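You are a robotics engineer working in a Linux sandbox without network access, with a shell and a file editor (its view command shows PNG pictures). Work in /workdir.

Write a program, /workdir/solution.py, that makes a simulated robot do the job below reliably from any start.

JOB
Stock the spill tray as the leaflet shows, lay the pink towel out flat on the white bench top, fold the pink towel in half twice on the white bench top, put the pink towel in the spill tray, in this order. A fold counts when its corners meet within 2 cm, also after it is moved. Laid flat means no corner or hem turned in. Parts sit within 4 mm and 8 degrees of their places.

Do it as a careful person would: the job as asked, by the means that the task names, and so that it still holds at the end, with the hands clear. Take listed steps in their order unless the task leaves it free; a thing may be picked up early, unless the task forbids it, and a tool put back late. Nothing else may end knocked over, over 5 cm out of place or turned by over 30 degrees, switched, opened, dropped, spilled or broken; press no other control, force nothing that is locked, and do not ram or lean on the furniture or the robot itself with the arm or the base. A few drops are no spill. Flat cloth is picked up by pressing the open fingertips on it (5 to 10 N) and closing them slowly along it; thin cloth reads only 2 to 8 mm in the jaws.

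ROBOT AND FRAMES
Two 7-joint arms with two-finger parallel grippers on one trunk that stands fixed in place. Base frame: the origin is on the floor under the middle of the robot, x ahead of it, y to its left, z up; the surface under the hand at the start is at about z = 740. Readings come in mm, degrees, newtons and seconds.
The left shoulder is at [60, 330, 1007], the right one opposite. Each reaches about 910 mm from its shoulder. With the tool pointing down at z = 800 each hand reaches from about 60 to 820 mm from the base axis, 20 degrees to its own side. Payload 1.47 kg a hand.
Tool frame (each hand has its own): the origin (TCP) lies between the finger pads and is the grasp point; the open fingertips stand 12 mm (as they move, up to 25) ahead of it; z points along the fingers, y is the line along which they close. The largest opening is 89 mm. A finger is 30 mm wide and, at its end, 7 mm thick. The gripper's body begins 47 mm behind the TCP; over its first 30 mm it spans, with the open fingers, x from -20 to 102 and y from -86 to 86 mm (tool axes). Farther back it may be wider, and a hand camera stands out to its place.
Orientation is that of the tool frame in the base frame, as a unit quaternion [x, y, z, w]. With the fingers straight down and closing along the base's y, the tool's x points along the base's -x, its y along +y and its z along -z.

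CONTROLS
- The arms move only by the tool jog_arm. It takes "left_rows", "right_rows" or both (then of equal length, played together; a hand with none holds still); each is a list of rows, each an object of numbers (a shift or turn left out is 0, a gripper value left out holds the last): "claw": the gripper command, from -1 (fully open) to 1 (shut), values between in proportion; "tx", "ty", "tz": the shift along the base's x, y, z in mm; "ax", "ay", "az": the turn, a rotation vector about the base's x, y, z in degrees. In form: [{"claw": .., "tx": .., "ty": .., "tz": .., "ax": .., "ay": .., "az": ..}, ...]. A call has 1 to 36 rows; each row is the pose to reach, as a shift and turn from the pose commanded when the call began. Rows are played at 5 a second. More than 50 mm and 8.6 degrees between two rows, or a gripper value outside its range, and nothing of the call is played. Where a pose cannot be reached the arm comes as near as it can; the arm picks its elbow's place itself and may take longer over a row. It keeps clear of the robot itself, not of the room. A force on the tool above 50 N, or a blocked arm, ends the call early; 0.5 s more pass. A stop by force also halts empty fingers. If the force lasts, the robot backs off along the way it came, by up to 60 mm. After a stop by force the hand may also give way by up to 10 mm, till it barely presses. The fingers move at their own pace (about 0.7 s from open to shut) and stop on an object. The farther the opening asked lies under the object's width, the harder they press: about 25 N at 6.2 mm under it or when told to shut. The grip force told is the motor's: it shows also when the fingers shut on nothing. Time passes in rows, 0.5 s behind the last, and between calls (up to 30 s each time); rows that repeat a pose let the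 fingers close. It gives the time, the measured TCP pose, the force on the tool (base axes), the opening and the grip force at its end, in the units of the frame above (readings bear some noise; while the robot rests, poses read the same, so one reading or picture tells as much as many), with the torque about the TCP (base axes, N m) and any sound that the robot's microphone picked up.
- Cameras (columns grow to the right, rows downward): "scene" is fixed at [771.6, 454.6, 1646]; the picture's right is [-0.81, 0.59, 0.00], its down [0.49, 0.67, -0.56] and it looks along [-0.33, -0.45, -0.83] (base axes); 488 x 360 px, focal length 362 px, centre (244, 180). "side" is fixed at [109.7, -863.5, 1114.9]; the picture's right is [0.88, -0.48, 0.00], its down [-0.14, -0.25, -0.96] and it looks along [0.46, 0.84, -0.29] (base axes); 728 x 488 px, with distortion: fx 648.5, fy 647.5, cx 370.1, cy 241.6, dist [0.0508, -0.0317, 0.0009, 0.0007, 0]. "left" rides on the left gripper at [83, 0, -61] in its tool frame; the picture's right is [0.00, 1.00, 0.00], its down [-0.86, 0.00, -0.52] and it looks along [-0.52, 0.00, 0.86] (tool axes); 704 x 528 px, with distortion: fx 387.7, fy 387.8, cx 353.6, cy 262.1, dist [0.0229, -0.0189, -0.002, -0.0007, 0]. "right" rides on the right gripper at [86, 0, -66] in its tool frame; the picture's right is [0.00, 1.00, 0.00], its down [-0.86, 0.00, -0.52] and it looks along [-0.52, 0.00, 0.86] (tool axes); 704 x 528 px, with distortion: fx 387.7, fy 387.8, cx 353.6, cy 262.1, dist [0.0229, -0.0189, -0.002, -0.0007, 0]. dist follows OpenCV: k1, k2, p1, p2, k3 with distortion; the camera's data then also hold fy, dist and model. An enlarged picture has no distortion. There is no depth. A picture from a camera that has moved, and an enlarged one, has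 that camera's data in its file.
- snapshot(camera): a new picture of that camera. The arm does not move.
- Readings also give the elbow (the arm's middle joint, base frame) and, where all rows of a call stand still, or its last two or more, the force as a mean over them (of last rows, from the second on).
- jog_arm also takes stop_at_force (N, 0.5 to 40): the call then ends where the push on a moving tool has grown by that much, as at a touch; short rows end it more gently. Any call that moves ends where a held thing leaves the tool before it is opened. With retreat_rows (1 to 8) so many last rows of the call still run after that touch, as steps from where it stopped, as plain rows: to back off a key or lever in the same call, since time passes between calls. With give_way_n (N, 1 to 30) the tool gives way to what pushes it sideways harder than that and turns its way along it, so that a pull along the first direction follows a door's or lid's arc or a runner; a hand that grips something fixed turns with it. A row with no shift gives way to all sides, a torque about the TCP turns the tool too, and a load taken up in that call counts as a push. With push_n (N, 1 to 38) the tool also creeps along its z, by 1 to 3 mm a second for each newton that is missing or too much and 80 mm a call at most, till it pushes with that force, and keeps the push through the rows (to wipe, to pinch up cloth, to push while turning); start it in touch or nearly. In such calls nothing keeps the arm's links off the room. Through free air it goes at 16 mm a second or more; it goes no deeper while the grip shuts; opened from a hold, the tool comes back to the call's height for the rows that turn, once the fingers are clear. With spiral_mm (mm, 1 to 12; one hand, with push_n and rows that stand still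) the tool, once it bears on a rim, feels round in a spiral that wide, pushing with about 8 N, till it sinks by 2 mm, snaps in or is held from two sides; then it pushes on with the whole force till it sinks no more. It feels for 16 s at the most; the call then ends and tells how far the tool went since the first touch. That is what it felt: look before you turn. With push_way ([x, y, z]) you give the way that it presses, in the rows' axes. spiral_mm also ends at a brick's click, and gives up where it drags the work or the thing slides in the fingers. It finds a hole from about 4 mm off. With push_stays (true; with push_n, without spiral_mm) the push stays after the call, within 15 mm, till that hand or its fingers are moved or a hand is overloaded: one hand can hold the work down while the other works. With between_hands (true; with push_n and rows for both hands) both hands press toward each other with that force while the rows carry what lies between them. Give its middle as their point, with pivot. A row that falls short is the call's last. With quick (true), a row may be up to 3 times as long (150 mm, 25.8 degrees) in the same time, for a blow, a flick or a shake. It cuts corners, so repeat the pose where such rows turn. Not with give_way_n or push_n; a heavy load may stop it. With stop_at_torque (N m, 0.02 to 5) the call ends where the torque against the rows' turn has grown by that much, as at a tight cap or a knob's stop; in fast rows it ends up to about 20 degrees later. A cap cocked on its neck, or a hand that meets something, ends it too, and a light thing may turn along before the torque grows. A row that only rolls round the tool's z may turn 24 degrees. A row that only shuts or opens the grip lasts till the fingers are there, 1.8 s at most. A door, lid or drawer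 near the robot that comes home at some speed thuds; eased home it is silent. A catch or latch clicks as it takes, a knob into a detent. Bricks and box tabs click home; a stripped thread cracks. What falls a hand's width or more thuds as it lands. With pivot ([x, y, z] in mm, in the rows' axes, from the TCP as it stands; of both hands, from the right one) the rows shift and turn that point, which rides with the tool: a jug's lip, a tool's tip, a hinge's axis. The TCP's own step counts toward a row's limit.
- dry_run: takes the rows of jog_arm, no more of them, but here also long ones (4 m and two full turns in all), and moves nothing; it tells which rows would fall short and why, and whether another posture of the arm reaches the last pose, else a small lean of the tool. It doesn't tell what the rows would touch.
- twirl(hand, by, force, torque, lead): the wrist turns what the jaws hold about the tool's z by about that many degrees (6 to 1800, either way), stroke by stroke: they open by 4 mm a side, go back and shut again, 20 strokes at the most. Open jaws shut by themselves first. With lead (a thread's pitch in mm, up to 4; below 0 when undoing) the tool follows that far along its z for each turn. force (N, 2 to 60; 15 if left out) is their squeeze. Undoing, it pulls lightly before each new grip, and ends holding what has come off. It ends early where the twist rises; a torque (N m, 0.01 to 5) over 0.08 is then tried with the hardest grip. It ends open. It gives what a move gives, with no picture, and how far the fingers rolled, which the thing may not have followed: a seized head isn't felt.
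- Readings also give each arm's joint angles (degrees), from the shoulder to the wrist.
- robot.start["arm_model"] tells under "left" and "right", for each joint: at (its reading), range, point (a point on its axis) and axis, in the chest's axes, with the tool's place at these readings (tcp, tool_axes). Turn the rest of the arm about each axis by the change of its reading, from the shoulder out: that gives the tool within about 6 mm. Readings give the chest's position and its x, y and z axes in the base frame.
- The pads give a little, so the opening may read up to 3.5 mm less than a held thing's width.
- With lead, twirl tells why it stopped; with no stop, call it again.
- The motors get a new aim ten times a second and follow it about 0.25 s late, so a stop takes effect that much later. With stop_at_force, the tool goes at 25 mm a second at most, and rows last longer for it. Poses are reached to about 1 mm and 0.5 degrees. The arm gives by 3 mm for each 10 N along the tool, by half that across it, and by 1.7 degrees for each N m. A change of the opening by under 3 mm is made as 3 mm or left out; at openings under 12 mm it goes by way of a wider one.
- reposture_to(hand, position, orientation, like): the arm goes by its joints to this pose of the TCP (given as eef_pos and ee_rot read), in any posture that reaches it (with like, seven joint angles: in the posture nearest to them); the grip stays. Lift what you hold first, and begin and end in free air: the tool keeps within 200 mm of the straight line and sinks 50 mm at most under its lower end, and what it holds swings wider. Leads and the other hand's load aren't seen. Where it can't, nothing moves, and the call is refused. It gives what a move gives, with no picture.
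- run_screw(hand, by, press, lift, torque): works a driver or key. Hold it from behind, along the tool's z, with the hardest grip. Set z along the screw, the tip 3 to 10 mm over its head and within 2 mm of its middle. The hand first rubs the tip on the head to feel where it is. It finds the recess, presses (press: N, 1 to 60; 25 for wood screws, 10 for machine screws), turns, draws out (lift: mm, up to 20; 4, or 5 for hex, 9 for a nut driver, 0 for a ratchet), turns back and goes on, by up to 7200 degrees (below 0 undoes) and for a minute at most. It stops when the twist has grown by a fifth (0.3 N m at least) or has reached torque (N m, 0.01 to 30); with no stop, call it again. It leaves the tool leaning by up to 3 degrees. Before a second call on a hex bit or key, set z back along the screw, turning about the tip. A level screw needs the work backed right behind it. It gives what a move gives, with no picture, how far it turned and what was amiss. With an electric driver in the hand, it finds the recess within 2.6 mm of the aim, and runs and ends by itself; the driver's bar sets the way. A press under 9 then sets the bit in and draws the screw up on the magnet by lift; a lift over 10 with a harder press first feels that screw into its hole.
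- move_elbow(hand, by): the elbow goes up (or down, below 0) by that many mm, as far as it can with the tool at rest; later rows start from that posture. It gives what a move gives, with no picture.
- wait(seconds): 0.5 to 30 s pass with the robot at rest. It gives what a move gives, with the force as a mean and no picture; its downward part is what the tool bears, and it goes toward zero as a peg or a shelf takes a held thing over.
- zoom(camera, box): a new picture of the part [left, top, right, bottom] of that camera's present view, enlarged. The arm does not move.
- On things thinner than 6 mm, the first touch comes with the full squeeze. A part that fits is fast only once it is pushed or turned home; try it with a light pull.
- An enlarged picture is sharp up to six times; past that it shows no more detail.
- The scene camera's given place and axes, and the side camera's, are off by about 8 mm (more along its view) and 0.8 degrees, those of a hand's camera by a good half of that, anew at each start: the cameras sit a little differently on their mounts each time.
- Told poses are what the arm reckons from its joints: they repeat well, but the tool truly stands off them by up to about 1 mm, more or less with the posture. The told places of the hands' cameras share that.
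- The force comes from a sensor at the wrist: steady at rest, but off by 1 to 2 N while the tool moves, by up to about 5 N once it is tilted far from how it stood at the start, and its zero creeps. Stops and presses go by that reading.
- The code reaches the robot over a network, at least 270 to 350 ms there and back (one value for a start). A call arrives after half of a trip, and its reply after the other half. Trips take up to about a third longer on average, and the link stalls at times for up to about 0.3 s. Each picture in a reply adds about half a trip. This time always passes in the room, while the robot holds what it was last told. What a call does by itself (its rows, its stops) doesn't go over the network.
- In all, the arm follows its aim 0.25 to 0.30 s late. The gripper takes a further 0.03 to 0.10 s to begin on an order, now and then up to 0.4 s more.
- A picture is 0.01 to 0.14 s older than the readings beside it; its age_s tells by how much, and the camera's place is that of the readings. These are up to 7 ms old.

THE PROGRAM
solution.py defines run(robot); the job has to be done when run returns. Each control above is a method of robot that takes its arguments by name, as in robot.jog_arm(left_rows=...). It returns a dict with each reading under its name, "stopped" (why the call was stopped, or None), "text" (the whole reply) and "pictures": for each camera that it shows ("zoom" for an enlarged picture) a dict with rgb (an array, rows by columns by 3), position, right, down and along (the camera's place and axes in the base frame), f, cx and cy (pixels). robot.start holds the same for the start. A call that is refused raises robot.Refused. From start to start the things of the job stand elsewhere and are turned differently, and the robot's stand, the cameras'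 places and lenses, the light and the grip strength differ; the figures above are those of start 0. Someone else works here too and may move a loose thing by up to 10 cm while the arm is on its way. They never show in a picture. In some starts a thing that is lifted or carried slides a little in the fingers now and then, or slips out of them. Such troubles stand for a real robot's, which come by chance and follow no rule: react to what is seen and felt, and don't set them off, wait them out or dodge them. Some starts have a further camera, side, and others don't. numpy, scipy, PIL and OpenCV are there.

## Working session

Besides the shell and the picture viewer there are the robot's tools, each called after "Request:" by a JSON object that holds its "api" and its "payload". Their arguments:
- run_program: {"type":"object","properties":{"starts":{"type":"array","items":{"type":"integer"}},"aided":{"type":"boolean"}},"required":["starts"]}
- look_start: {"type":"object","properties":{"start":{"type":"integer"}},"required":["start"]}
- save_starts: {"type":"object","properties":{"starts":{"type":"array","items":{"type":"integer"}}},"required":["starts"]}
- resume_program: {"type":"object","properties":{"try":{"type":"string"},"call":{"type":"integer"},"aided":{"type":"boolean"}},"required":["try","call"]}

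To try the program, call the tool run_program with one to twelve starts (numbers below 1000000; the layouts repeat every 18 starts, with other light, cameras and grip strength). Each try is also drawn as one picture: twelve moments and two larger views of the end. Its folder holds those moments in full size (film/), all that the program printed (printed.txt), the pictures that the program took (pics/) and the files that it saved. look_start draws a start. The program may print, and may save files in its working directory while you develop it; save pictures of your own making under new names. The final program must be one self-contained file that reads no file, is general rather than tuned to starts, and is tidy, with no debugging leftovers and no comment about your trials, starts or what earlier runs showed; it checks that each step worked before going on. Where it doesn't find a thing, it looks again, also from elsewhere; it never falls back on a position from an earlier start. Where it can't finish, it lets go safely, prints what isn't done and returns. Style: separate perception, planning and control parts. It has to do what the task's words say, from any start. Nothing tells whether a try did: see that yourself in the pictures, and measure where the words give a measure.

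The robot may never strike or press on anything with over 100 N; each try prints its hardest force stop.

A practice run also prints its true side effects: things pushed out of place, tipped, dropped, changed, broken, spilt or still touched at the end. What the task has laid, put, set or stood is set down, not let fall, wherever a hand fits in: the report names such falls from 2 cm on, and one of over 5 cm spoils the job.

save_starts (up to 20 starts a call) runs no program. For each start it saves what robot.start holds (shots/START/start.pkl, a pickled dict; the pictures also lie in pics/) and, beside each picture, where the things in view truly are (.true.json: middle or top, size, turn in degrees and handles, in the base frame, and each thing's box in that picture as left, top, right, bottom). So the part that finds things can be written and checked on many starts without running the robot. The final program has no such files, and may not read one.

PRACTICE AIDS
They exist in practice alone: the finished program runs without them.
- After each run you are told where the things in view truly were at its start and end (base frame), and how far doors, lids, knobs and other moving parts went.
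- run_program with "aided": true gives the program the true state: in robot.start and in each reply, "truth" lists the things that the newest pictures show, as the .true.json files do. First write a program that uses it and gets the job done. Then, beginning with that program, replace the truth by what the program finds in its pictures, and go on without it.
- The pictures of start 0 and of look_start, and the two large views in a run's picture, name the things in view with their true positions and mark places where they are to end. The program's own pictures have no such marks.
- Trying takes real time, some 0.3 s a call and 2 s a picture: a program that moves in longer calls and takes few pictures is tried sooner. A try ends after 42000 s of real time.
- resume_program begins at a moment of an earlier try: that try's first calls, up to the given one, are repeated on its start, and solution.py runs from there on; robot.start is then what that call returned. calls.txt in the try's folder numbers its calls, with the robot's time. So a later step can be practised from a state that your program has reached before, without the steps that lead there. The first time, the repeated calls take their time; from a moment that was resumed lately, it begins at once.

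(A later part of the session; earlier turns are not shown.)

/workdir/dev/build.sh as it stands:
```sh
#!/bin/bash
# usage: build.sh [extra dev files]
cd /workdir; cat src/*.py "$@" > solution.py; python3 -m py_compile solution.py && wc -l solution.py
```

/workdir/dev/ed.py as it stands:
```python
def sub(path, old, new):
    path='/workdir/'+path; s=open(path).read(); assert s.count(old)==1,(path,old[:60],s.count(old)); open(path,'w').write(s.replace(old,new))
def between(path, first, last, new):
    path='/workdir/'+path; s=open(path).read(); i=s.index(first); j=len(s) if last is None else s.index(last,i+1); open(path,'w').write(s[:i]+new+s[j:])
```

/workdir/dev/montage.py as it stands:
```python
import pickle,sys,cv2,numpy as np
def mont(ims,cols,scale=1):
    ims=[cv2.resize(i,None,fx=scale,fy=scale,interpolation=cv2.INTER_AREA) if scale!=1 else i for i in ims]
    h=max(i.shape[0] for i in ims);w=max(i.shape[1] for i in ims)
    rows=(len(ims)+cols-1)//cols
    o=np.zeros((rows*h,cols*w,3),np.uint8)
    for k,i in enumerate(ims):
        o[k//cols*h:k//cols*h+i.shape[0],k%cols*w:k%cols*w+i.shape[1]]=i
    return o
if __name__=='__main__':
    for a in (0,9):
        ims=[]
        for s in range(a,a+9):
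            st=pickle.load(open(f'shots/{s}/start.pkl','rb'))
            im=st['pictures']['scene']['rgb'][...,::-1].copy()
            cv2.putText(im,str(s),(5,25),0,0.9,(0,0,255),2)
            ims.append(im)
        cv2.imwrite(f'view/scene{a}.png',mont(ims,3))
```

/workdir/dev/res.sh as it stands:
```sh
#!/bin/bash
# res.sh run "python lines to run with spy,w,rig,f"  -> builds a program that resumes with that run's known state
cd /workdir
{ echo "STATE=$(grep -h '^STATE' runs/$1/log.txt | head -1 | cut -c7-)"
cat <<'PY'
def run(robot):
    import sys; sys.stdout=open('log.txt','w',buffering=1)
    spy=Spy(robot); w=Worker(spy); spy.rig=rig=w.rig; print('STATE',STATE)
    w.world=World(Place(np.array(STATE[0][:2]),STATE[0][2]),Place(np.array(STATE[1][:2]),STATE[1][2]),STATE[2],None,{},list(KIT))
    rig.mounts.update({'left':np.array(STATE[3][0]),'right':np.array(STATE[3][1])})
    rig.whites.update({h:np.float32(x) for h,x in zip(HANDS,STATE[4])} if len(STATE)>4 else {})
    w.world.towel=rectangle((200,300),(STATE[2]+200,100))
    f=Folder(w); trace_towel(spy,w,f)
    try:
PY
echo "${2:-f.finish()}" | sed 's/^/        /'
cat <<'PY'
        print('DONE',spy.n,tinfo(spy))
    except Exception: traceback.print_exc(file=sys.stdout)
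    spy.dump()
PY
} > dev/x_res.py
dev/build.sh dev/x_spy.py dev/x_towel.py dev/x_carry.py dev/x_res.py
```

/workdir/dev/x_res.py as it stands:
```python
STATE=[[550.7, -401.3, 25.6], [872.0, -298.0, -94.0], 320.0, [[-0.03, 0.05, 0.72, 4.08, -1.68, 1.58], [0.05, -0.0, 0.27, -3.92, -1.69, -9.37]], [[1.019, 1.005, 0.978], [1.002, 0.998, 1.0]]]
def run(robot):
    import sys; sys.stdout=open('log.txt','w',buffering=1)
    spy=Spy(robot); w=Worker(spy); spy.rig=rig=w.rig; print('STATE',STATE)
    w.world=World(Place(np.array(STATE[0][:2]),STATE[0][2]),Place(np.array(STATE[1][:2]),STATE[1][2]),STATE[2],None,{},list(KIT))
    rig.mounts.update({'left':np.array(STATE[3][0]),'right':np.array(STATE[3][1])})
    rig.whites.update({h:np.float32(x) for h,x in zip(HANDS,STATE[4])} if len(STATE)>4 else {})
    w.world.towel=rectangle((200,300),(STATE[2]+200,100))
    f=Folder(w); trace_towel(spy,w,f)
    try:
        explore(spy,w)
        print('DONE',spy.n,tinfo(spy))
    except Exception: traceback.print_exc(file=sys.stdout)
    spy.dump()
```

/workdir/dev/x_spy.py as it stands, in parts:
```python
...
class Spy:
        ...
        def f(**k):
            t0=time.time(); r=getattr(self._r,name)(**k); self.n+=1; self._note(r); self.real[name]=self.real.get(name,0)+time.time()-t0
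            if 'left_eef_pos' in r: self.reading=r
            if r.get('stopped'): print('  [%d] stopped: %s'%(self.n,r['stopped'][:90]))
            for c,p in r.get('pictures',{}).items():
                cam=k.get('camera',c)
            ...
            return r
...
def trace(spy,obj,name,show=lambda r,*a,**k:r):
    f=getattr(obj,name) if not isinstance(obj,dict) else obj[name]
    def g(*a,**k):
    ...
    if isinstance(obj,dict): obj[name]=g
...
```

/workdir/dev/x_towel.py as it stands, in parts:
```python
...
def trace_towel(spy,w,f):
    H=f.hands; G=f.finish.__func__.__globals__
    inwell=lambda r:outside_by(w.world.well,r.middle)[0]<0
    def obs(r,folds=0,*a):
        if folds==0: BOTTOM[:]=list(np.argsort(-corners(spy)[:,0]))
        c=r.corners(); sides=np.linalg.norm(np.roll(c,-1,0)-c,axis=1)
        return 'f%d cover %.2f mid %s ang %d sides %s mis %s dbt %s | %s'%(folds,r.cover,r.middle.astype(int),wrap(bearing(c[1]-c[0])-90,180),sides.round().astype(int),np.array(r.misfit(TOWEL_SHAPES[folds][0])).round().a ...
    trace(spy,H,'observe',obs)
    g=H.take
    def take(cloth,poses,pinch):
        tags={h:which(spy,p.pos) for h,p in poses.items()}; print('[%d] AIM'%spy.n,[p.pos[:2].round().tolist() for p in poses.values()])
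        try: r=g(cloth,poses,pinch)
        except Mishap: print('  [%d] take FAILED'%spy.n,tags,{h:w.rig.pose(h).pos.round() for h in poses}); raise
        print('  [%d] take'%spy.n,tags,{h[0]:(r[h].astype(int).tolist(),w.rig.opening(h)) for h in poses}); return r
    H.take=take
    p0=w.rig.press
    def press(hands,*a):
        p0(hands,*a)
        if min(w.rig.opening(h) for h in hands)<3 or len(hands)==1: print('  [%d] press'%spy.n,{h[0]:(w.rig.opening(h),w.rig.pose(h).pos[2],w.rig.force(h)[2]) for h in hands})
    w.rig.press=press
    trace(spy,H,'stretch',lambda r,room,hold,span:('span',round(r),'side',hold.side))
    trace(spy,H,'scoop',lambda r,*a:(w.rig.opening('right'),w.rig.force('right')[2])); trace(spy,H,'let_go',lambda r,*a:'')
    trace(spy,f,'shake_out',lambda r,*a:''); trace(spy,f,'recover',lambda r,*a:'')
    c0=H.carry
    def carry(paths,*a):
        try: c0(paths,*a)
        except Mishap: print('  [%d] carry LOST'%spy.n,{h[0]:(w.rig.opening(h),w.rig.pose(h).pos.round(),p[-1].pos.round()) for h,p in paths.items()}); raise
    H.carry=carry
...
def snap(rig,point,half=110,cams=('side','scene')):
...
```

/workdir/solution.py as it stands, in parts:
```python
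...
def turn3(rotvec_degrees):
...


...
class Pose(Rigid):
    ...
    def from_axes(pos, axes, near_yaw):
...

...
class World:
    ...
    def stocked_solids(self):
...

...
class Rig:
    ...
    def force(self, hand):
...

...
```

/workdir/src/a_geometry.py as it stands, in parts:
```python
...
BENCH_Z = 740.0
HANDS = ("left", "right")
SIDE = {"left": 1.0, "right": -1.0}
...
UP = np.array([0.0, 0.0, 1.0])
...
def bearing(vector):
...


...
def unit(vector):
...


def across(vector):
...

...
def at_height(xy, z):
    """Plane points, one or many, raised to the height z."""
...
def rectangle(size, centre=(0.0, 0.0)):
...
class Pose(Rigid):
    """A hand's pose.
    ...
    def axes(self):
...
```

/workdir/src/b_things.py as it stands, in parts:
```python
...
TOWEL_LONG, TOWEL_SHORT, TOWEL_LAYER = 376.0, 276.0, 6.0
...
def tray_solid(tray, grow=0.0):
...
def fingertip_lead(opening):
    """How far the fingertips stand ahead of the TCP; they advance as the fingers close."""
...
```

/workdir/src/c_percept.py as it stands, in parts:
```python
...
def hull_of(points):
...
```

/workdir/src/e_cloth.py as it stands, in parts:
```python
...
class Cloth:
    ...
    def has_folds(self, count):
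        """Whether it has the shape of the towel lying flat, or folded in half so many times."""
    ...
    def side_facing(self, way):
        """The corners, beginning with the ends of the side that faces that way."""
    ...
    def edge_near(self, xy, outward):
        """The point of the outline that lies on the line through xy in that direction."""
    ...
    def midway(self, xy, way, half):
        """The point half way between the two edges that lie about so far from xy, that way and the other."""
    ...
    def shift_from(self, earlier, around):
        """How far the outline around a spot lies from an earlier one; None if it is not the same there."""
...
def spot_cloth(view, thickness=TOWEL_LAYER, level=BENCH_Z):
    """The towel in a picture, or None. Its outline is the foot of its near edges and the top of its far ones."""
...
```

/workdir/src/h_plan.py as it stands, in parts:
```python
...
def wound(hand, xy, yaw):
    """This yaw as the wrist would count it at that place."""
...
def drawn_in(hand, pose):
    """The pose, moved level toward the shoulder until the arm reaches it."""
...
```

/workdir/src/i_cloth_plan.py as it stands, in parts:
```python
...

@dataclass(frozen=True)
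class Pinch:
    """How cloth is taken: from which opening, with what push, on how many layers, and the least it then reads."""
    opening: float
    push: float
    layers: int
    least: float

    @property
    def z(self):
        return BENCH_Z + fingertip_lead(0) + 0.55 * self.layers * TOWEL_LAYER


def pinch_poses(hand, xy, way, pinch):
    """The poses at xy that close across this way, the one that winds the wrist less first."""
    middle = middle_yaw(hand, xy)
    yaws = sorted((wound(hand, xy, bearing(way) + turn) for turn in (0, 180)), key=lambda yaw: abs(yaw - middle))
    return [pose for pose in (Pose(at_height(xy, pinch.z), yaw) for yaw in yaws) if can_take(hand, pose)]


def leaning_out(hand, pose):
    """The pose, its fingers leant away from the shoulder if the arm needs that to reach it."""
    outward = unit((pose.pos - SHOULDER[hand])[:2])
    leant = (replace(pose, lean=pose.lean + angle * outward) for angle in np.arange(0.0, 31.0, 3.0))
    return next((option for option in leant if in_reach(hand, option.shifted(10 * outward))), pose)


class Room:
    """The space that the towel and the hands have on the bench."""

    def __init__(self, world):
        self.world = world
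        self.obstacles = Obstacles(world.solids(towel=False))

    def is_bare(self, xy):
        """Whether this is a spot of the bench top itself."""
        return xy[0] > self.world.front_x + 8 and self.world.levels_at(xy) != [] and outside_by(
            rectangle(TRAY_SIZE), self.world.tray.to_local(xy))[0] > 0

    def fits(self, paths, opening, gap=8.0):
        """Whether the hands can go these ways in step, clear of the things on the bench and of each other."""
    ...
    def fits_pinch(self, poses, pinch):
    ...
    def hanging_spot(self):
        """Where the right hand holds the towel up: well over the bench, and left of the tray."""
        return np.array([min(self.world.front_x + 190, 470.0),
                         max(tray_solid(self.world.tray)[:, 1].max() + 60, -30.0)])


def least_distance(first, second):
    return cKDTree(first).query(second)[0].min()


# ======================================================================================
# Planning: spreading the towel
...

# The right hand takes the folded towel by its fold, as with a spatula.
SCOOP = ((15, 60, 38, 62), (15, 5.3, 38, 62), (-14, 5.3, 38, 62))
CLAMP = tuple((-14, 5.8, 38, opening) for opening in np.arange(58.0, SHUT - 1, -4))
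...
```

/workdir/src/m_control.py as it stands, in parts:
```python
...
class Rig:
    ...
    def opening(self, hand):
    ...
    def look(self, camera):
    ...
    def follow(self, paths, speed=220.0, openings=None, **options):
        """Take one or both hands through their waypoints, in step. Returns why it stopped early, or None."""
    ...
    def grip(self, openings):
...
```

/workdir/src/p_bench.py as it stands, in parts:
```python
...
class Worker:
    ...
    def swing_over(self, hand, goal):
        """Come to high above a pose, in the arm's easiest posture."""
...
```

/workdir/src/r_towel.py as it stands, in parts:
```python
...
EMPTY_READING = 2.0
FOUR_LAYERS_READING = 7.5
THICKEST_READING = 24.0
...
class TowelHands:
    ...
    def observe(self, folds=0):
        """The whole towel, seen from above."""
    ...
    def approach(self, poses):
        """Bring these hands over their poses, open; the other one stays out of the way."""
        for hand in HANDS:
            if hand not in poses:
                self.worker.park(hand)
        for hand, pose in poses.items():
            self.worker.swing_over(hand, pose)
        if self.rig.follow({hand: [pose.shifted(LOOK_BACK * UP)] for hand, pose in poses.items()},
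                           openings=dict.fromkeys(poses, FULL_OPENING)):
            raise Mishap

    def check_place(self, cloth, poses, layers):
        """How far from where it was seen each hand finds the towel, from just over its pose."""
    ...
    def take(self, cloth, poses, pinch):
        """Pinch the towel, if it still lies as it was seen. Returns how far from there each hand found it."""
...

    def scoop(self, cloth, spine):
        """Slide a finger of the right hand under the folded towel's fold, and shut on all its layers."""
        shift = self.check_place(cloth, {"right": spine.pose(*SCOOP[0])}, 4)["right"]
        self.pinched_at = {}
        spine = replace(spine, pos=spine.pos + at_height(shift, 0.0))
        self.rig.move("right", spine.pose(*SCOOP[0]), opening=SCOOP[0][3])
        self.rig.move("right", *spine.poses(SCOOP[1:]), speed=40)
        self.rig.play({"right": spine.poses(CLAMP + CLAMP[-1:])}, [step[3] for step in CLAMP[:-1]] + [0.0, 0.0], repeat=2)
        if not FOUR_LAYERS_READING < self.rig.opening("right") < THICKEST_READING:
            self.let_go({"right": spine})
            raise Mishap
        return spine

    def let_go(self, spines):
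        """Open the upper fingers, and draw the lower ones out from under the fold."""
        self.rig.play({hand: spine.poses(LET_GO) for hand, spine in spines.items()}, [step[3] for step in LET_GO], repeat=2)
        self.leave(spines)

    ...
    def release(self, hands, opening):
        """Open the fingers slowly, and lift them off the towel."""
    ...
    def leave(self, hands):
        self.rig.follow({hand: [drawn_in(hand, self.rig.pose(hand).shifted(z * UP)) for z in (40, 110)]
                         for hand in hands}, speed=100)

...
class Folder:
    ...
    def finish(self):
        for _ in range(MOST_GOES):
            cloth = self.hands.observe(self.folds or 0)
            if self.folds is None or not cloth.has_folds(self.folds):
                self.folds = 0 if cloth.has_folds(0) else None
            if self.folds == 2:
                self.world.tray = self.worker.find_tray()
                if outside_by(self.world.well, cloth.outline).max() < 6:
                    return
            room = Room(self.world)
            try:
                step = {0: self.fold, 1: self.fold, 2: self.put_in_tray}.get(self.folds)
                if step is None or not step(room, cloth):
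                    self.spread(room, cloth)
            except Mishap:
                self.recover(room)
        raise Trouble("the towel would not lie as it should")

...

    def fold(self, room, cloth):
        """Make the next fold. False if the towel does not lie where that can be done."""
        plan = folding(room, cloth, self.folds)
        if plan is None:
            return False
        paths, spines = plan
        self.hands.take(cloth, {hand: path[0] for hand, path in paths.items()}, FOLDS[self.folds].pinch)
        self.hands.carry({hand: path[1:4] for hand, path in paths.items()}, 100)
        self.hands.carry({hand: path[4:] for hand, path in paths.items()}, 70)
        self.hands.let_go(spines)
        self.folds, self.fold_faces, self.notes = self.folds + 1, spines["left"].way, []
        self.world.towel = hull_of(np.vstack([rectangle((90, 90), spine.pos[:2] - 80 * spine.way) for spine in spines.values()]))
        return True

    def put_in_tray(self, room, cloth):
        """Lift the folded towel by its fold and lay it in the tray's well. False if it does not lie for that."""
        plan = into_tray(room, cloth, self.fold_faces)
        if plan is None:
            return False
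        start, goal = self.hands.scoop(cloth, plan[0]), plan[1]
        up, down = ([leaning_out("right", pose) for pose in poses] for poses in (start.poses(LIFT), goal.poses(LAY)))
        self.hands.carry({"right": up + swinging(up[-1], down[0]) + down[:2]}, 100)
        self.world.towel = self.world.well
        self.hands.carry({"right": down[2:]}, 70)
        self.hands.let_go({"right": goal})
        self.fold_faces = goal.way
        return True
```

```bash
cd /workdir && cat dev/ed.py && python - <<'E'
exec(open('dev/ed.py').read())
import re
p='src/i_cloth_plan.py'; s=open(p).read()
a=s.index('@dataclass(frozen=True)\nclass Spine:'); b=s.index('# The right hand takes the folded towel by its fold')
new='''@dataclass(frozen=True)
class Spine:
    """A spot of a fold or an edge, on the surface; the way that it faces; and the yaw and the sideways lean of a
    hand that holds it there.

    A step gives the place of the lower fingertip, ahead of that spot and above the surface, then the fingers' lean
    toward the towel, and their opening.
    """
    pos: np.ndarray
    way: np.ndarray
    yaw: float
    splay: np.ndarray = field(default_factory=lambda: np.zeros(2))

    def pose(self, ahead, up, lean, opening):
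        pose = Pose(self.pos + at_height(ahead * self.way, up), self.yaw, self.splay - lean * self.way)
        to_middle = opening / 2 * pose.axes[:, 1] * np.sign(pose.axes[:2, 1] @ -self.way)
        return pose.shifted(to_middle - fingertip_lead(opening) * pose.axes[:, 2])

    def poses(self, steps):
        return [self.pose(*step) for step in steps]

    def shifted(self, shift):
        return replace(self, pos=self.pos + at_height(shift, 0.0))


SHUT = 10.0
LET_GO = ((-20, 8, 15, 22), (-19, 8, 15, 34), (-16, 8, 15, 46), (-8, 9, 15, 52), (0, 12, 15, 52), (8, 24, 15, 52))

# For the first fold the towel is pinched up along its middle, so that both halves hang down alike, and drawn out.
MIDDLE_PINCH = Pinch(52.0, 7.0, 1, 2.2)
MIDDLE_SPACING = 230.0
DRAW_OUT = ((-213, 140, 0, SHUT), (-144, 117, 0, SHUT), (-92, 96, 8, SHUT), (-56, 68, 15, SHUT), (-34, 37, 15, SHUT),
            (-24, 18, 15, SHUT), (-20, 8, 15, SHUT))
# The half that will lie on top comes out longer, so the pinch is set that much toward it.
ALLOWANCE = 4.0


def lengthwise(cloth):
    """The direction of the towel's long sides that points to the left."""
    corners = cloth.corners()
    along = unit(corners[1] + corners[2] - corners[0] - corners[3])
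    return along * np.sign(along[1])


def first_fold(room, cloth):
    """For each hand, its way from the pinch till the fold is laid down, and its spot of that fold; or None."""
    along = lengthwise(cloth)
    way, middle = -across(along), cloth.corners().mean(0)
    spots = {hand: cloth.midway(middle + SIDE[hand] * MIDDLE_SPACING / 2 * along, way, TOWEL_SHORT / 2) - ALLOWANCE * way
             for hand in HANDS}
    for poses in itertools.product(*(pinch_poses(hand, spots[hand], along, MIDDLE_PINCH) for hand in HANDS)):
        pinches = dict(zip(HANDS, poses))
        spines = {hand: Spine(at_height(room.folding_spot + spots[hand] - middle, BENCH_Z), way, pose.yaw)
                  for hand, pose in pinches.items()}
        paths = {hand: [pose] + [leaning_out(hand, onward) for onward in
                                 [pose.shifted(50 * UP), pose.shifted(163 * UP)] + spines[hand].poses(DRAW_OUT)]
                 for hand, pose in pinches.items()}
        if room.fits_pinch(pinches, MIDDLE_PINCH) and room.fits(paths, MIDDLE_PINCH.opening):
            return paths, spines
    return None


# For the second fold both hands take the strip's right end, leaning apart so that the wrists have room. Lifting it
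# draws the other end nearer, to where they both reach it.
END_PINCH = Pinch(50.0, 7.0, 2, 7.0)
END_SPACING, END_SPLAY = 104.0, 10.0
END_TAKE = (26, 8, 0, END_PINCH.opening)
TAKE_UP = ((0, 50, 0, SHUT), (-20, 135, 0, SHUT), (100, 160, 0, SHUT))
DRAWN_NEARER = 110.0
TURN_OVER = ((-110, 135, 4, SHUT), (-70, 100, 10, SHUT), (-42, 55, 15, SHUT), (-26, 22, 15, SHUT), (-20, 8, 15, SHUT))


def second_fold(room, cloth):
    """Each hand's spot at the strip's right end and at its left one, or None."""
    way = lengthwise(cloth)
    corners = cloth.side_facing(across(way))
    loose = sorted(corners[:2], key=lambda corner: corner @ way)
    way = unit(loose[1] - loose[0])
    starts, goals = {}, {}
    for hand in HANDS:
        outward = -SIDE[hand] * across(way)
        lane = -across(way) * TOWEL_SHORT / 4 + END_SPACING / 2 * outward
        start, goal = (cloth.edge_near(corner + lane, side * way) for corner, side in zip(loose, (-1, 1)))
        starts[hand] = Spine(at_height(start, BENCH_Z), way, wound(hand, start, bearing(-outward)), -END_SPLAY * outward)
        goals[hand] = replace(starts[hand], pos=at_height(goal, BENCH_Z + 2 * TOWEL_LAYER))
        path = starts[hand].poses(TAKE_UP) + goals[hand].shifted(-DRAWN_NEARER * way).poses(TURN_OVER + LET_GO)
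        if not (room.fits_pinch({hand: starts[hand].pose(*END_TAKE)}, END_PINCH) and room.fits({hand: path}, SHUT)):
            return None
    return starts, goals


'''
s=s[:a]+new+s[b:]
s=s.replace('''                         max(tray_solid(self.world.tray)[:, 1].max() + 60, -30.0)])
''','''                         max(tray_solid(self.world.tray)[:, 1].max() + 60, -30.0)])

    @property
    def folding_spot(self):
        """Where the middle of the first fold is laid."""
        return np.array([max(self.world.front_x + 215, 470.0),
                         max(tray_solid(self.world.tray)[:, 1].max() + 75, -90.0) + TOWEL_LONG / 2])
''')
open(p,'w').write(s)
p='src/r_towel.py'; s=open(p).read()
a=s.index('    def fold(self, room, cloth):'); b=s.index('    def put_in_tray')
s=s[:a]+'''    def fold_once(self, room, cloth):
        """Halve the flat towel into a strip. False if it does not lie where that can be done."""
        plan = first_fold(room, cloth)
        if plan is None:
            return False
        paths, spines = plan
        self.hands.take(cloth, {hand: path[0] for hand, path in paths.items()}, MIDDLE_PINCH)
        self.hands.carry({hand: path[1:4] for hand, path in paths.items()}, 100)
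        self.hands.carry({hand: path[4:] for hand, path in paths.items()}, 70)
        self.hands.let_go(spines)
        self.note_fold(spines, 1)
        return True

    def fold_again(self, room, cloth):
        """Take one end of the strip onto the other. False if it does not lie where that can be done."""
        plan = second_fold(room, cloth)
        if plan is None:
            return False
        starts, goals = plan
        self.hands.take(cloth, {hand: spine.pose(*END_TAKE) for hand, spine in starts.items()}, END_PINCH)
        self.hands.carry({hand: spine.poses(TAKE_UP) for hand, spine in starts.items()}, 70)
        shift = self.hands.follow_end(cloth, goals)
        goals = {hand: spine.shifted(shift) for hand, spine in goals.items()}
        self.hands.carry({hand: spine.poses(TURN_OVER) for hand, spine in goals.items()}, 70)
        self.hands.let_go(goals)
        self.note_fold(goals, 2)
        self.fold_faces = -self.fold_faces
        return True

    def note_fold(self, spines, folds):
        self.folds, self.fold_faces, self.notes = folds, spines["left"].way, []
        self.world.towel = hull_of(np.vstack([rectangle((90, 90), spine.pos[:2] - 80 * spine.way) for spine in spines.values()]))

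'''+s[b:]
s=s.replace("step = {0: self.fold, 1: self.fold, 2: self.put_in_tray}","step = {0: self.fold_once, 1: self.fold_again, 2: self.put_in_tray}")
s=s.replace("            self.worker.swing_over(hand, pose)\n","            self.worker.swing_over(hand, pose.shifted(-6 * (len(poses) - 1) * pose.lean))\n")
s=s.replace("        spine = replace(spine, pos=spine.pos + at_height(shift, 0.0))\n","        spine = spine.shifted(shift)\n")
s=s.replace('''    def let_go(self, spines):''','''    def follow_end(self, cloth, spines):
        """How far the end of the strip that has these spots has been drawn along since it was seen."""
        end, way = np.mean([spine.pos[:2] for spine in spines.values()], 0), spines["left"].way
        for hand in HANDS:
            now = spot_cloth(self.rig.look(hand), 2 * TOWEL_LAYER)
            if now:
                rough = now.edge_near(end - DRAWN_NEARER * way, way) - end
                fine = now.shift_from(replace(cloth, outline=cloth.outline + rough), end + rough + 30 * way)
                if fine is not None:
                    return rough + fine
        raise Mishap

    def let_go(self, spines):''')
s=s.replace('''        self.rig.follow({hand: [drawn_in(hand, self.rig.pose(hand).shifted(z * UP)) for z in (40, 110)]
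                         for hand in hands}, speed=100)''','''        poses = {hand: self.rig.pose(hand) for hand in hands}
        self.rig.follow({hand: [drawn_in(hand, pose.shifted(shift)) for shift in (40 * UP, at_height(-2 * pose.lean, 110))]
                         for hand, pose in poses.items()}, speed=100)''')
open(p,'w').write(s)
E
cat > dev/x_carry.py <<'E'
def watch(spy,w,f,on=True):
    rig=w.rig; H=f.hands; G=f.finish.__func__.__globals__
    trace(spy,H,'follow_end',lambda r,*a:(r,corners(spy).round().tolist()))
    l0=H.let_go
    def let_go(sp):
        p=np.mean([s.pos for s in sp.values()],0)-at_height(50*list(sp.values())[0].way,-30)
        if on: snap(rig,p,130)
        l0(sp)
        if on: snap(rig,p,130)
    H.let_go=let_go
    c0=H.carry
    def carry(*a):
        try: c0(*a)
        except Mishap: print([l for l in rig.reading['text'].splitlines() if 'short' in l or 'meet' in l]); raise
    H.carry=carry
def steps(f,n,folds=0,faces=None):
    f.folds=folds; f.fold_faces=None if faces is None else np.array(faces,float)
    for _ in range(n):
        cloth=f.hands.observe(f.folds); print('   has_folds',f.folds,cloth.has_folds(f.folds))
        if not {0:f.fold_once,1:f.fold_again,2:f.put_in_tray}[f.folds](Room(f.world),cloth): print('NO PLAN'); return
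    f.hands.observe(f.folds)
E
dev/res.sh 048_start10 "watch(spy,w,f); steps(f,3)"
```

```text
def sub(path, old, new):
    path='/workdir/'+path; s=open(path).read(); assert s.count(old)==1,(path,old[:60],s.count(old)); open(path,'w').write(s.replace(old,new))
def between(path, first, last, new):
    path='/workdir/'+path; s=open(path).read(); i=s.index(first); j=len(s) if last is None else s.index(last,i+1); open(path,'w').write(s[:i]+new+s[j:])
2533 solution.py
```

Request:
{"api": "resume_program", "payload": {"try": "048_start10", "call": 335, "aided": true}}

```text
start 10: the program ran to its end; ended at 849 s after 32 calls; force stops 0; side effects: none; picture: runs/057_start10/film.png
truly, at the start (base frame, mm): spill tray middle [552.0, -402.0, 756.0], turned 26.0 degrees; disinfectant bottle middle [763.0, 202.0, 796.0], turned -31.0 degrees; absorbent shaker middle [660.0, 171.0, 785.0], turned 12.0 degrees; glove pack middle [433.0, 369.0, 782.0], turned -27.0 degrees; waste bag roll middle [824.0, 286.0, 787.0], turned -118.0 degrees; wipe pack middle [688.0, 39.0, 777.0], turned -21.0 degrees; pink towel middle [449.0, -66.0, 760.0], its own corners [[476.0, -41.0, 743.0], [507.0, -177.0, 743.0], [361.0, -170.0, 743.0], [433.0, -14.0, 794.0]], 32% lying open; white bench top top [678.0, -130.0, 740.0], turned -90.0 degrees; spill tray top [566.0, -433.0, 744.0], turned 26.0 degrees
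truly, at the end (base frame, mm): spill tray middle [552.0, -402.0, 756.0], turned 26.0 degrees; disinfectant bottle middle [423.0, -354.0, 800.0], turned -64.0 degrees; absorbent shaker middle [472.0, -332.0, 789.0], turned -24.0 degrees; glove pack middle [517.0, -309.0, 786.0], turned -154.0 degrees; waste bag roll middle [554.0, -291.0, 791.0], turned -152.0 degrees; wipe pack middle [596.0, -272.0, 781.0], turned -65.0 degrees; pink towel middle [454.0, 77.0, 746.0], its own corners [[382.0, 260.0, 743.0], [398.0, -103.0, 743.0], [404.0, -111.0, 749.0], [372.0, 254.0, 749.0]], 50% lying open; white bench top top [678.0, -130.0, 740.0], turned -90.0 degrees; spill tray top [566.0, -433.0, 744.0], turned 26.0 degrees; leaflet middle [870.0, -298.0, 873.0], turned -95.0 degrees
```

```bash
cd /workdir && cat runs/057_start10/log.txt | cut -c1-330; cat dev/show.py dev/obs.py | head -60
```

```text
STATE [[550.7, -401.3, 25.6], [872.0, -298.0, -94.0], 320.0, [[-0.03, 0.05, 0.72, 4.08, -1.68, 1.58], [0.05, -0.0, 0.27, -3.92, -1.69, -9.37]], [[1.019, 1.005, 0.978], [1.002, 0.998, 1.0]]]
  [2 t761] observe f0 cover 1.02 mid [506 133] ang 0 sides [375 273 377 276] mis [3 9 1] dbt 2.3 | open 1.00 top 747 z[2, 4, 0, 0] d01,12,23,30,02,13 [373, 275, 376, 274, 463, 464]
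   has_folds 0 True
[2] AIM [[502.0, 249.0], [504.0, 19.0]]
  [10] take {'left': '3@150', 'right': '2@151'} {'l': ([0, 0], 6.0), 'r': ([-1, 2], 7.2)}
  [15 t803] let_go 
  [21 t815] observe f1 cover 0.50 mid [452  90] ang 4 sides [375 134 372 136] mis [7 9 5] dbt 2.3 | open 0.51 top 764 z[0, 0, 5, 6] d01,12,23,30,02,13 [372, 10, 375, 11, 380, 366] REL [[-7, -8], [10, -6]]
   has_folds 1 True
[21] AIM [[527.0, -89.0], [416.0, -101.0]]
  [31] take FAILED {'left': '2@127', 'right': '2@15'} {'left': array([539., -85., 874.]), 'right': array([ 397., -102.,  878.])}
Traceback (most recent call last):
  File "solution.py", line 2530, in run
    watch(spy,w,f); steps(f,3)
                    ~~~~~^^^^^
  File "solution.py", line 2518, in steps
    if not {0:f.fold_once,1:f.fold_again,2:f.put_in_tray}[f.folds](Room(f.world),cloth): print('NO PLAN'); return
           ~~~~~~~~~~~~~~~~~~~~~~~~~~~~~~~~~~~~~~~~~~~~~~~~~~~~~~~^^^^^^^^^^^^^^^^^^^^^
  File "solution.py", line 2345, in fold_again
    self.hands.take(cloth, {hand: spine.pose(*END_TAKE) for hand, spine in starts.items()}, END_PINCH)
    ~~~~~~~~~~~~~~~^^^^^^^^^^^^^^^^^^^^^^^^^^^^^^^^^^^^^^^^^^^^^^^^^^^^^^^^^^^^^^^^^^^^^^^^^^^^^^^^^^^
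  File "solution.py", line 2462, in take
    try: r=g(cloth,poses,pinch)
           ~^^^^^^^^^^^^^^^^^^^
  File "solution.py", line 2139, in take
    self.pinch({hand: pose.shifted(shifts[hand]) for hand, pose in poses.items()}, pinch)
    ~~~~~~~~~~^^^^^^^^^^^^^^^^^^^^^^^^^^^^^^^^^^^^^^^^^^^^^^^^^^^^^^^^^^^^^^^^^^^^^^^^^^^
  File "solution.py", line 2152, in pinch
    raise Mishap
<run_path>.Mishap
REAL 232 {'jog_arm': 209, 'snapshot': 5, 'reposture_to': 10, 'zoom': 5} 8 pics
"""show.py cols scale run:tag,tag ..."""
import sys;sys.path.insert(0,'/workdir/dev')
from montage import *
ims=[]
for a in sys.argv[3:]:
    run,tags=a.split(':'); d=pickle.load(open(f'/workdir/runs/{run}/data.pkl','rb')); es=[]
    for t in tags.split(','):
        if '-' in t: lo,hi=map(int,t.split('-')); es+=[x for x in d if lo<=int(x['tag'])<=hi]
        else: es+=[x for x in d if int(x['tag'])>=int(t)][:1]
    for e in es:
        im=e['pic']['rgb'][...,::-1].copy(); cv2.putText(im,f"{run[-7:]} {e['tag']} {e['cam']}",(5,25),0,0.8,(0,0,255),2); ims.append(im)
cv2.imwrite('/workdir/view/a.png',mont(ims,int(sys.argv[1]),float(sys.argv[2])))
"""obs.py cols RUN[:first-last] ... : the towel from above at each observation, with true corners and takes"""
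import sys,re,os
exec(open('/workdir/dev/t3.py').read().split("if __name__")[0])
ims=[]
for a in sys.argv[2:]:
    run,_,rng=a.partition(':'); lo,hi=map(int,(rng or '0-99999').split('-'))
    d=pickle.load(open(f'/workdir/runs/{run}/data.pkl','rb')); log=open(f'/workdir/runs/{run}/log.txt').read()
    for n in re.findall(r'\[(\d+) t\d+\] observe',log):
        if not lo<=int(n)<=hi: continue
        e=[x for x in d if int(x['tag'])<=int(n) and x['cam'] in HANDS][-1]; v=dview(e,e['mount']); t=tdict(e['truth']).get('pink towel')
        if not t: continue
        m=np.array(t['centre'][:2]); S=260; k=float(os.environ.get("K",0.42)); g=np.arange(-S,S,1/k); X,Y=np.meshgrid(-g,-g,indexing='ij')
        P=np.stack([X+m[0],Y+m[1],np.full(X.shape,746.)],-1); im=sample(v.rgb,v.project(P))[...,::-1].copy()
        im=np.clip((im.astype(float)-40)*1.35,0,255).astype(np.uint8)
        px=lambda p:(int((m[1]-p[1]+S)*k),int((m[0]-p[0]+S)*k))
        for i,c in enumerate(t['own_corners']): cv2.circle(im,px(c),2,(255,0,0),-1); cv2.putText(im,str(i),px(c),0,0.45,(255,0,0),1)
        for p in re.findall(r'\[%s\] AIM (.*)'%n,log):
            for q in eval(p): cv2.drawMarker(im,px(q),(0,160,0),cv2.MARKER_CROSS,12,2)
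        cv2.putText(im,f"{run.split(chr(116))[-1]}:{n}",(3,14),0,0.5,(0,110,255),2); ims.append(im)
c=int(sys.argv[1]); ims+=[np.zeros_like(ims[0])]*(-len(ims)%c)
cv2.imwrite('/workdir/view/a.png',np.vstack([np.hstack(ims[i:i+c]) for i in range(0,len(ims),c)]))
```

```bash
cd /workdir && cat runs/057_start10/calls.txt | tail -14 | cut -c1-260; python dev/show.py 3 0.5 057_start10:14-30
```

```text
354 810.0 s reposture_to
355 812.2 s jog_arm
356 815.6 s jog_arm
357 816.0 s snapshot
358 818.6 s reposture_to
359 822.4 s reposture_to
360 825.4 s jog_arm
361 825.8 s snapshot
362 826.5 s snapshot
363 828.7 s jog_arm
364 839.8 s jog_arm
365 841.1 s jog_arm
366 846.2 s jog_arm
367 848.4 s jog_arm
```

View /workdir/view/a.png

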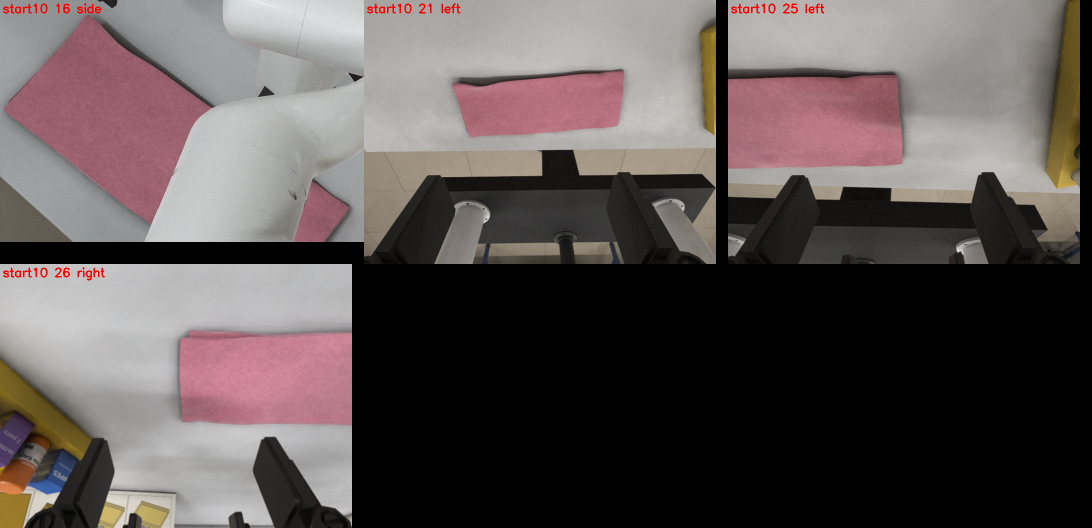

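```bash
cd /workdir && cat >> dev/x_carry.py <<'E'
def pinches(spy,w,f,variants):
    rig=w.rig; H=f.hands; G=f.finish.__func__.__globals__
    for take,push in variants:
        cloth=H.observe(1); starts,goals=second_fold(Room(w.world),cloth)
        P={h:s.pose(*take) for h,s in starts.items()}
        H.approach(P); op=take[3]
        rig.follow({h:[p.shifted(20*UP),p.shifted(4*UP)] for h,p in P.items()},100,openings=dict.fromkeys(P,op))
        rig.press(P,[op]*6,push); z=[(rig.pose(h).pos-P[h].pos).round(1) for h in P]
        rig.press(P,list(np.arange(op-4,11.9,-4))+[0.]*4,push); rig.grip(dict.fromkeys(P,0.))
        print('VAR',take,push,z,[(rig.opening(h),(rig.pose(h).pos-P[h].pos).round(1)) for h in P])
        rig.follow({h:[rig.pose(h).shifted(45*UP)] for h in P},60)
        print('   ',[rig.opening(h) for h in P],corners(spy).round().tolist()); rig.look('right'); print(corners(spy).round().tolist())
        snap(rig,np.mean([p.pos for p in P.values()],0)+[0,20,20],100)
        rig.follow({h:[rig.pose(h).shifted([0,-8,-38])] for h in P},60); H.release(P,50)
E
dev/res.sh 048_start10 "cloth=f.hands.observe(0); print(corners(spy).tolist(),cloth.corners()); f.folds=0; f.fold_once(Room(w.world),cloth)
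pinches(spy,w,f,[((26,8,0,50),7),((30,12,-10,56),7),((26,8,0,50),11),((32,20,-18,56),7)])"
```

```text
2548 solution.py
```

Request:
{"api": "resume_program", "payload": {"try": "048_start10", "call": 335, "aided": true}}

```text
start 10: the program ran to its end; ended at 905 s after 56 calls; force stops 0; side effects: none; picture: runs/058_start10/film.png
truly, at the start (base frame, mm): spill tray middle [552.0, -402.0, 756.0], turned 26.0 degrees; disinfectant bottle middle [763.0, 202.0, 796.0], turned -31.0 degrees; absorbent shaker middle [660.0, 171.0, 785.0], turned 12.0 degrees; glove pack middle [433.0, 369.0, 782.0], turned -27.0 degrees; waste bag roll middle [824.0, 286.0, 787.0], turned -118.0 degrees; wipe pack middle [688.0, 39.0, 777.0], turned -21.0 degrees; pink towel middle [449.0, -66.0, 760.0], its own corners [[476.0, -41.0, 743.0], [507.0, -177.0, 743.0], [361.0, -170.0, 743.0], [433.0, -14.0, 794.0]], 32% lying open; white bench top top [678.0, -130.0, 740.0], turned -90.0 degrees; spill tray top [566.0, -433.0, 744.0], turned 26.0 degrees
truly, at the end (base frame, mm): spill tray middle [552.0, -402.0, 756.0], turned 26.0 degrees; disinfectant bottle middle [423.0, -354.0, 800.0], turned -64.0 degrees; absorbent shaker middle [472.0, -332.0, 789.0], turned -24.0 degrees; glove pack middle [517.0, -309.0, 786.0], turned -154.0 degrees; waste bag roll middle [554.0, -291.0, 791.0], turned -152.0 degrees; wipe pack middle [596.0, -272.0, 781.0], turned -65.0 degrees; pink towel middle [451.0, 44.0, 746.0], its own corners [[372.0, 227.0, 743.0], [400.0, -140.0, 743.0], [407.0, -149.0, 749.0], [362.0, 218.0, 749.0]], 51% lying open; white bench top top [678.0, -130.0, 740.0], turned -90.0 degrees; spill tray top [566.0, -433.0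, 744.0], turned 26.0 degrees
```

```bash
cd /workdir && cat > dev/last.sh <<'E'
#!/bin/bash
cd /workdir; r=$(ls runs | tail -1); echo $r; grep -v '^STATE\|\^\^\|~~' runs/$r/log.txt | sed 's/d01,12,23,30,02,13//; s/array//g' | cut -c1-${1:-300}
E
chmod +x dev/last.sh; dev/last.sh
```

```text
058_start10
  [2 t761] observe f0 cover 1.02 mid [506 133] ang 0 sides [375 273 377 276] mis [3 9 1] dbt 2.3 | open 1.00 top 747 z[2, 4, 0, 0]  [373, 275, 376, 274, 463, 464]
[[644.0, 321.0, 745.0], [646.0, -52.0, 747.0], [371.0, -54.0, 743.0], [370.0, 322.0, 743.0]] [[368.6 320.4]
 [374.2 -54.4]
 [647.4 -52.8]
 [644.5 323.8]]
[2] AIM [[502.0, 249.0], [504.0, 19.0]]
  [10] take {'left': '3@150', 'right': '2@151'} {'l': ([0, 0], 6.0), 'r': ([-1, 2], 7.2)}
  [14 t803] let_go 
  [19 t814] observe f1 cover 0.50 mid [452  90] ang 4 sides [375 134 373 136] mis [7 9 5] dbt 2.1 | open 0.51 top 764 z[0, 0, 5, 6]  [372, 10, 375, 11, 380, 366] REL [[-7, -8], [10, -6]]
VAR (26, 8, 0, 50) 7 [([-0.9, -1.3, -1.1]), ([1. , 1.5, 0.1])] [(4.4, ([ 0.2, -1.3,  0.9])), (4.4, ([2.9, 1.9, 2.4]))]
    [2.8, 4.4] [[379.0, 251.0, 743.0], [408.0, -125.0, 743.0], [406.0, -103.0, 799.0], [369.0, 243.0, 749.0]]
[[379.0, 251.0, 743.0], [408.0, -125.0, 743.0], [406.0, -103.0, 799.0], [369.0, 243.0, 749.0]]
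  [37 t860] observe f1 cover 0.50 mid [454  64] ang 5 sides [366 132 371 136] mis [13  6  6] dbt 1.9 | open 0.50 top 764 z[0, 0, 4, 6]  [361, 12, 366, 12, 372, 355] REL [[-5, -11], [10, -7]]
VAR (30, 12, -10, 56) 7 [([ 0.1, -1.6,  1.4]), ([0.4, 0.3, 1.6])] [(3.6, ([-0.4,  0.8,  1.7])), (8.8, ([2. , 3.4, 3.3]))]
    [3.6, 7.6] [[373.0, 229.0, 743.0], [402.0, -125.0, 791.0], [406.0, -127.0, 800.0], [362.0, 220.0, 749.0]]
[[373.0, 229.0, 743.0], [402.0, -125.0, 791.0], [406.0, -127.0, 799.0], [362.0, 220.0, 749.0]]
  [55 t904] observe f1 cover 0.50 mid [453  44] ang 7 sides [369 132 369 139] mis [10  6 11] dbt 2.3 | open 0.51 top 762 z[0, 0, 6, 6]  [368, 11, 369, 13, 377, 360] REL [[-7, -9], [10, -9]]
Traceback (most recent call last):
  File "solution.py", line 2545, in run
    pinches(spy,w,f,[((26,8,0,50),7),((30,12,-10,56),7),((26,8,0,50),11),((32,20,-18,56),7)])
  File "solution.py", line 2523, in pinches
    cloth=H.observe(1); starts,goals=second_fold(Room(w.world),cloth)
TypeError: cannot unpack non-iterable NoneType object
REAL 383 {'jog_arm': 340, 'snapshot': 11, 'reposture_to': 20, 'zoom': 8} 10 pics
```

```bash
cd /workdir && python dev/show.py 3 0.55 058_start10:27-29,45-47
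```

```text
(no output)
```

View /workdir/view/a.png

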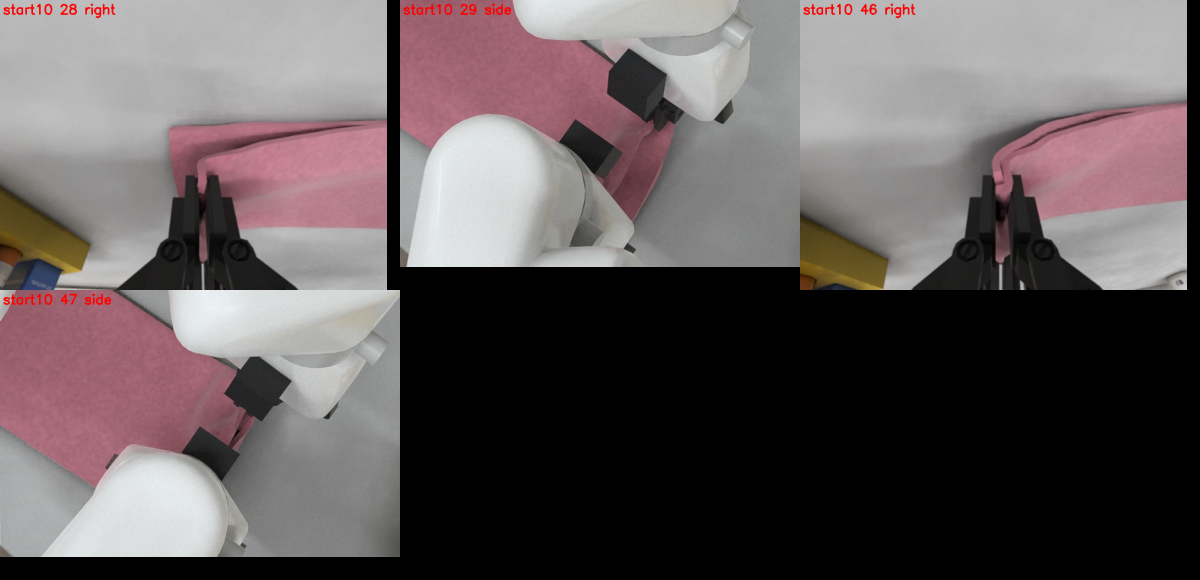

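```bash
cd /workdir && python - <<'E'
exec(open('dev/ed.py').read())
P='src/i_cloth_plan.py'
between(P,"    def pose(self, ahead, up, lean, opening):","    def poses(self, steps)",'''    def pose(self, ahead, up, lean, opening):
        axes = turn3(at_height(lean * across(self.way), 0.0)) @ Pose(self.pos, self.yaw, self.splay).axes
        fingertip = self.pos + at_height(ahead * self.way, up)
        to_middle = opening / 2 * axes[:, 1] * np.sign(axes[:2, 1] @ -self.way)
        return Pose.from_axes(fingertip + to_middle - fingertip_lead(opening) * axes[:, 2], axes, self.yaw)

''')
between(P,"END_PINCH = ","# The right hand takes the folded towel by its fold",'''END_SPACING, END_SPLAY, END_TOE = 100.0, 10.0, 13.0
TAKE_UP = ((-14, 40, 30, SHUT), (10, 110, 15, SHUT), (45, 150, 10, SHUT), (-40, 170, 0, SHUT))
DRAWN_NEARER = 170.0
TURN_OVER = ((-110, 135, 4, SHUT), (-70, 100, 10, SHUT), (-42, 55, 15, SHUT), (-26, 22, 15, SHUT), (-20, 8, 15, SHUT))


def second_fold(room, cloth):
    """Each hand's spot at the strip's right end and at its left one, or None."""
    way = lengthwise(cloth)
    loose = sorted(cloth.side_facing(across(way))[:2], key=lambda corner: corner @ way)
    way = unit(loose[1] - loose[0])
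    starts, goals = {}, {}
    for hand in HANDS:
        outward = -SIDE[hand] * across(way)
        lane = -across(way) * TOWEL_SHORT / 4 + END_SPACING / 2 * outward
        start, goal = (cloth.edge_near(corner + lane, side * way) for corner, side in zip(loose, (-1, 1)))
        yaw = wound(hand, start, bearing(-outward) + SIDE[hand] * END_TOE)
        starts[hand] = Spine(at_height(start, BENCH_Z), -way, yaw, -END_SPLAY * outward)
        goals[hand] = Spine(at_height(goal, BENCH_Z + 2 * TOWEL_LAYER), way, yaw, -END_SPLAY * outward)
        path = starts[hand].poses(SCOOP + TAKE_UP) + goals[hand].shifted(-DRAWN_NEARER * way).poses(TURN_OVER + LET_GO)
        if not room.fits({hand: path}, SCOOP[0][3], gap=1.0):
            return None
    return starts, goals


''')
sub(P,"max(tray_solid(self.world.tray)[:, 1].max() + 75, -90.0) + TOWEL_LONG / 2])","max([tray_solid(self.world.tray)[:, 1].max() + 115]\n                             + [solid[:, 1].max() + 190 for solid in self.world.stocked_solids()]) + TOWEL_LONG / 2])")
P='src/r_towel.py'
between(P,"    def scoop(self, cloth, spine):","    def follow_end",'''    def scoop(self, cloth, spines, layers):
        """Slide a finger of each hand under an edge of the folded towel, and shut on all its layers."""
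        shifts = self.check_place(cloth, {hand: spine.pose(*SCOOP[0]) for hand, spine in spines.items()}, layers)
        self.pinched_at = {}
        spines = {hand: spine.shifted(shifts[hand]) for hand, spine in spines.items()}
        self.rig.follow(stepping(spines, SCOOP[:1]), openings=dict.fromkeys(spines, SCOOP[0][3]))
        self.rig.follow(stepping(spines, SCOOP[1:]), speed=40)
        self.rig.play(stepping(spines, CLAMP + CLAMP[-1:]), [step[3] for step in CLAMP[:-1]] + [0.0, 0.0], repeat=2)
        if not all(SCOOPED_READING < self.rig.opening(hand) < THICKEST_READING for hand in spines):
            self.let_go(spines)
            raise Mishap
        return spines

''')
sub(P,"FOUR_LAYERS_READING = 7.5","SCOOPED_READING = 7.0")
sub(P,"self.rig.play({hand: spine.poses(LET_GO) for hand, spine in spines.items()}, ","self.rig.play(stepping(spines, LET_GO), ")
sub(P,'''        self.hands.take(cloth, {hand: spine.pose(*END_TAKE) for hand, spine in starts.items()}, END_PINCH)
        self.hands.carry({hand: spine.poses(TAKE_UP) for hand, spine in starts.items()}, 70)
''','''        self.hands.carry(stepping(self.hands.scoop(cloth, starts, 2), TAKE_UP), 70)
''')
sub(P,"self.hands.carry({hand: spine.poses(TURN_OVER) for hand, spine in goals.items()}, 70)","self.hands.carry(stepping(goals, TURN_OVER), 70)")
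sub(P,'self.hands.scoop(cloth, plan[0]), plan[1]','self.hands.scoop(cloth, {"right": plan[0]}, 4)["right"], plan[1]')
sub('src/i_cloth_plan.py',"SHUT = 10.0\n",'''def stepping(spines, steps):
    return {hand: spine.poses(steps) for hand, spine in spines.items()}


SHUT = 10.0
''')
sub('dev/x_towel.py',"trace(spy,H,'scoop',lambda r,*a:(w.rig.opening('right'),w.rig.force('right')[2]));","""pl=w.rig.play
    def play(paths,ops,**k):
        pl(paths,ops,**k)
        if ops[-1]==0: print('  [%d] scoop'%spy.n,{h[0]:(w.rig.opening(h),round(w.rig.force(h)[2],1)) for h in paths})
    w.rig.play=play
   """)
E
cat > dev/x_carry.py <<'E'
def watch(spy,w,f,on=True):
    rig=w.rig; H=f.hands; G=f.finish.__func__.__globals__
    trace(spy,H,'follow_end',lambda r,*a:(r,corners(spy).round().tolist()))
    l0=H.let_go
    def let_go(sp):
        p=np.mean([s.pos for s in sp.values()],0)-at_height(50*list(sp.values())[0].way,-30)
        if on and f.folds: rig.look('right'); print('   held',corners(spy).round().tolist(),[s.pos.round().tolist() for s in sp.values()])
        l0(sp)
        if on and f.folds: snap(rig,p,130)
    H.let_go=let_go
    c0=H.carry
    def carry(*a):
        try: c0(*a)
        except Mishap: print([l for l in rig.reading['text'].splitlines() if 'short' in l or 'meet' in l]); raise
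    H.carry=carry
def steps(f,n,folds=0,faces=None):
    f.folds=folds; f.fold_faces=None if faces is None else np.array(faces,float)
    for _ in range(n):
        cloth=f.hands.observe(f.folds); print('   has_folds',f.folds,cloth.has_folds(f.folds))
        if not {0:f.fold_once,1:f.fold_again,2:f.put_in_tray}[f.folds](Room(f.world),cloth): print('NO PLAN'); return
    f.hands.observe(f.folds)
E
dev/res.sh 048_start10 "watch(spy,w,f); steps(f,3)"; python - <<'E'
exec(open('/workdir/solution.py').read())
s=Spine(np.array([400,0,740.]),np.array([0,-1.]),-13,np.array([10.,0])); print(s.pose(0,0,38,60).axes.round(2), s.pose(0,0,38,60))
s=Spine(np.array([500,0,740.]),np.array([0,-1.]),193,np.array([-10.,0])); print(s.pose(0,0,38,60).axes.round(2))
E
```

```text
2541 solution.py
[[-1.   0.2  0.2]
 [ 0.3  0.7  0.6]
 [ 0.   0.6 -0.8]] Pose(pos=array([403.2,  10.3, 774.3]), yaw=-16.450999846820736, lean=array([10.8, 37.6]))
[[ 1.   0.2 -0.2]
 [ 0.3 -0.7  0.6]
 [ 0.  -0.6 -0.8]]
```

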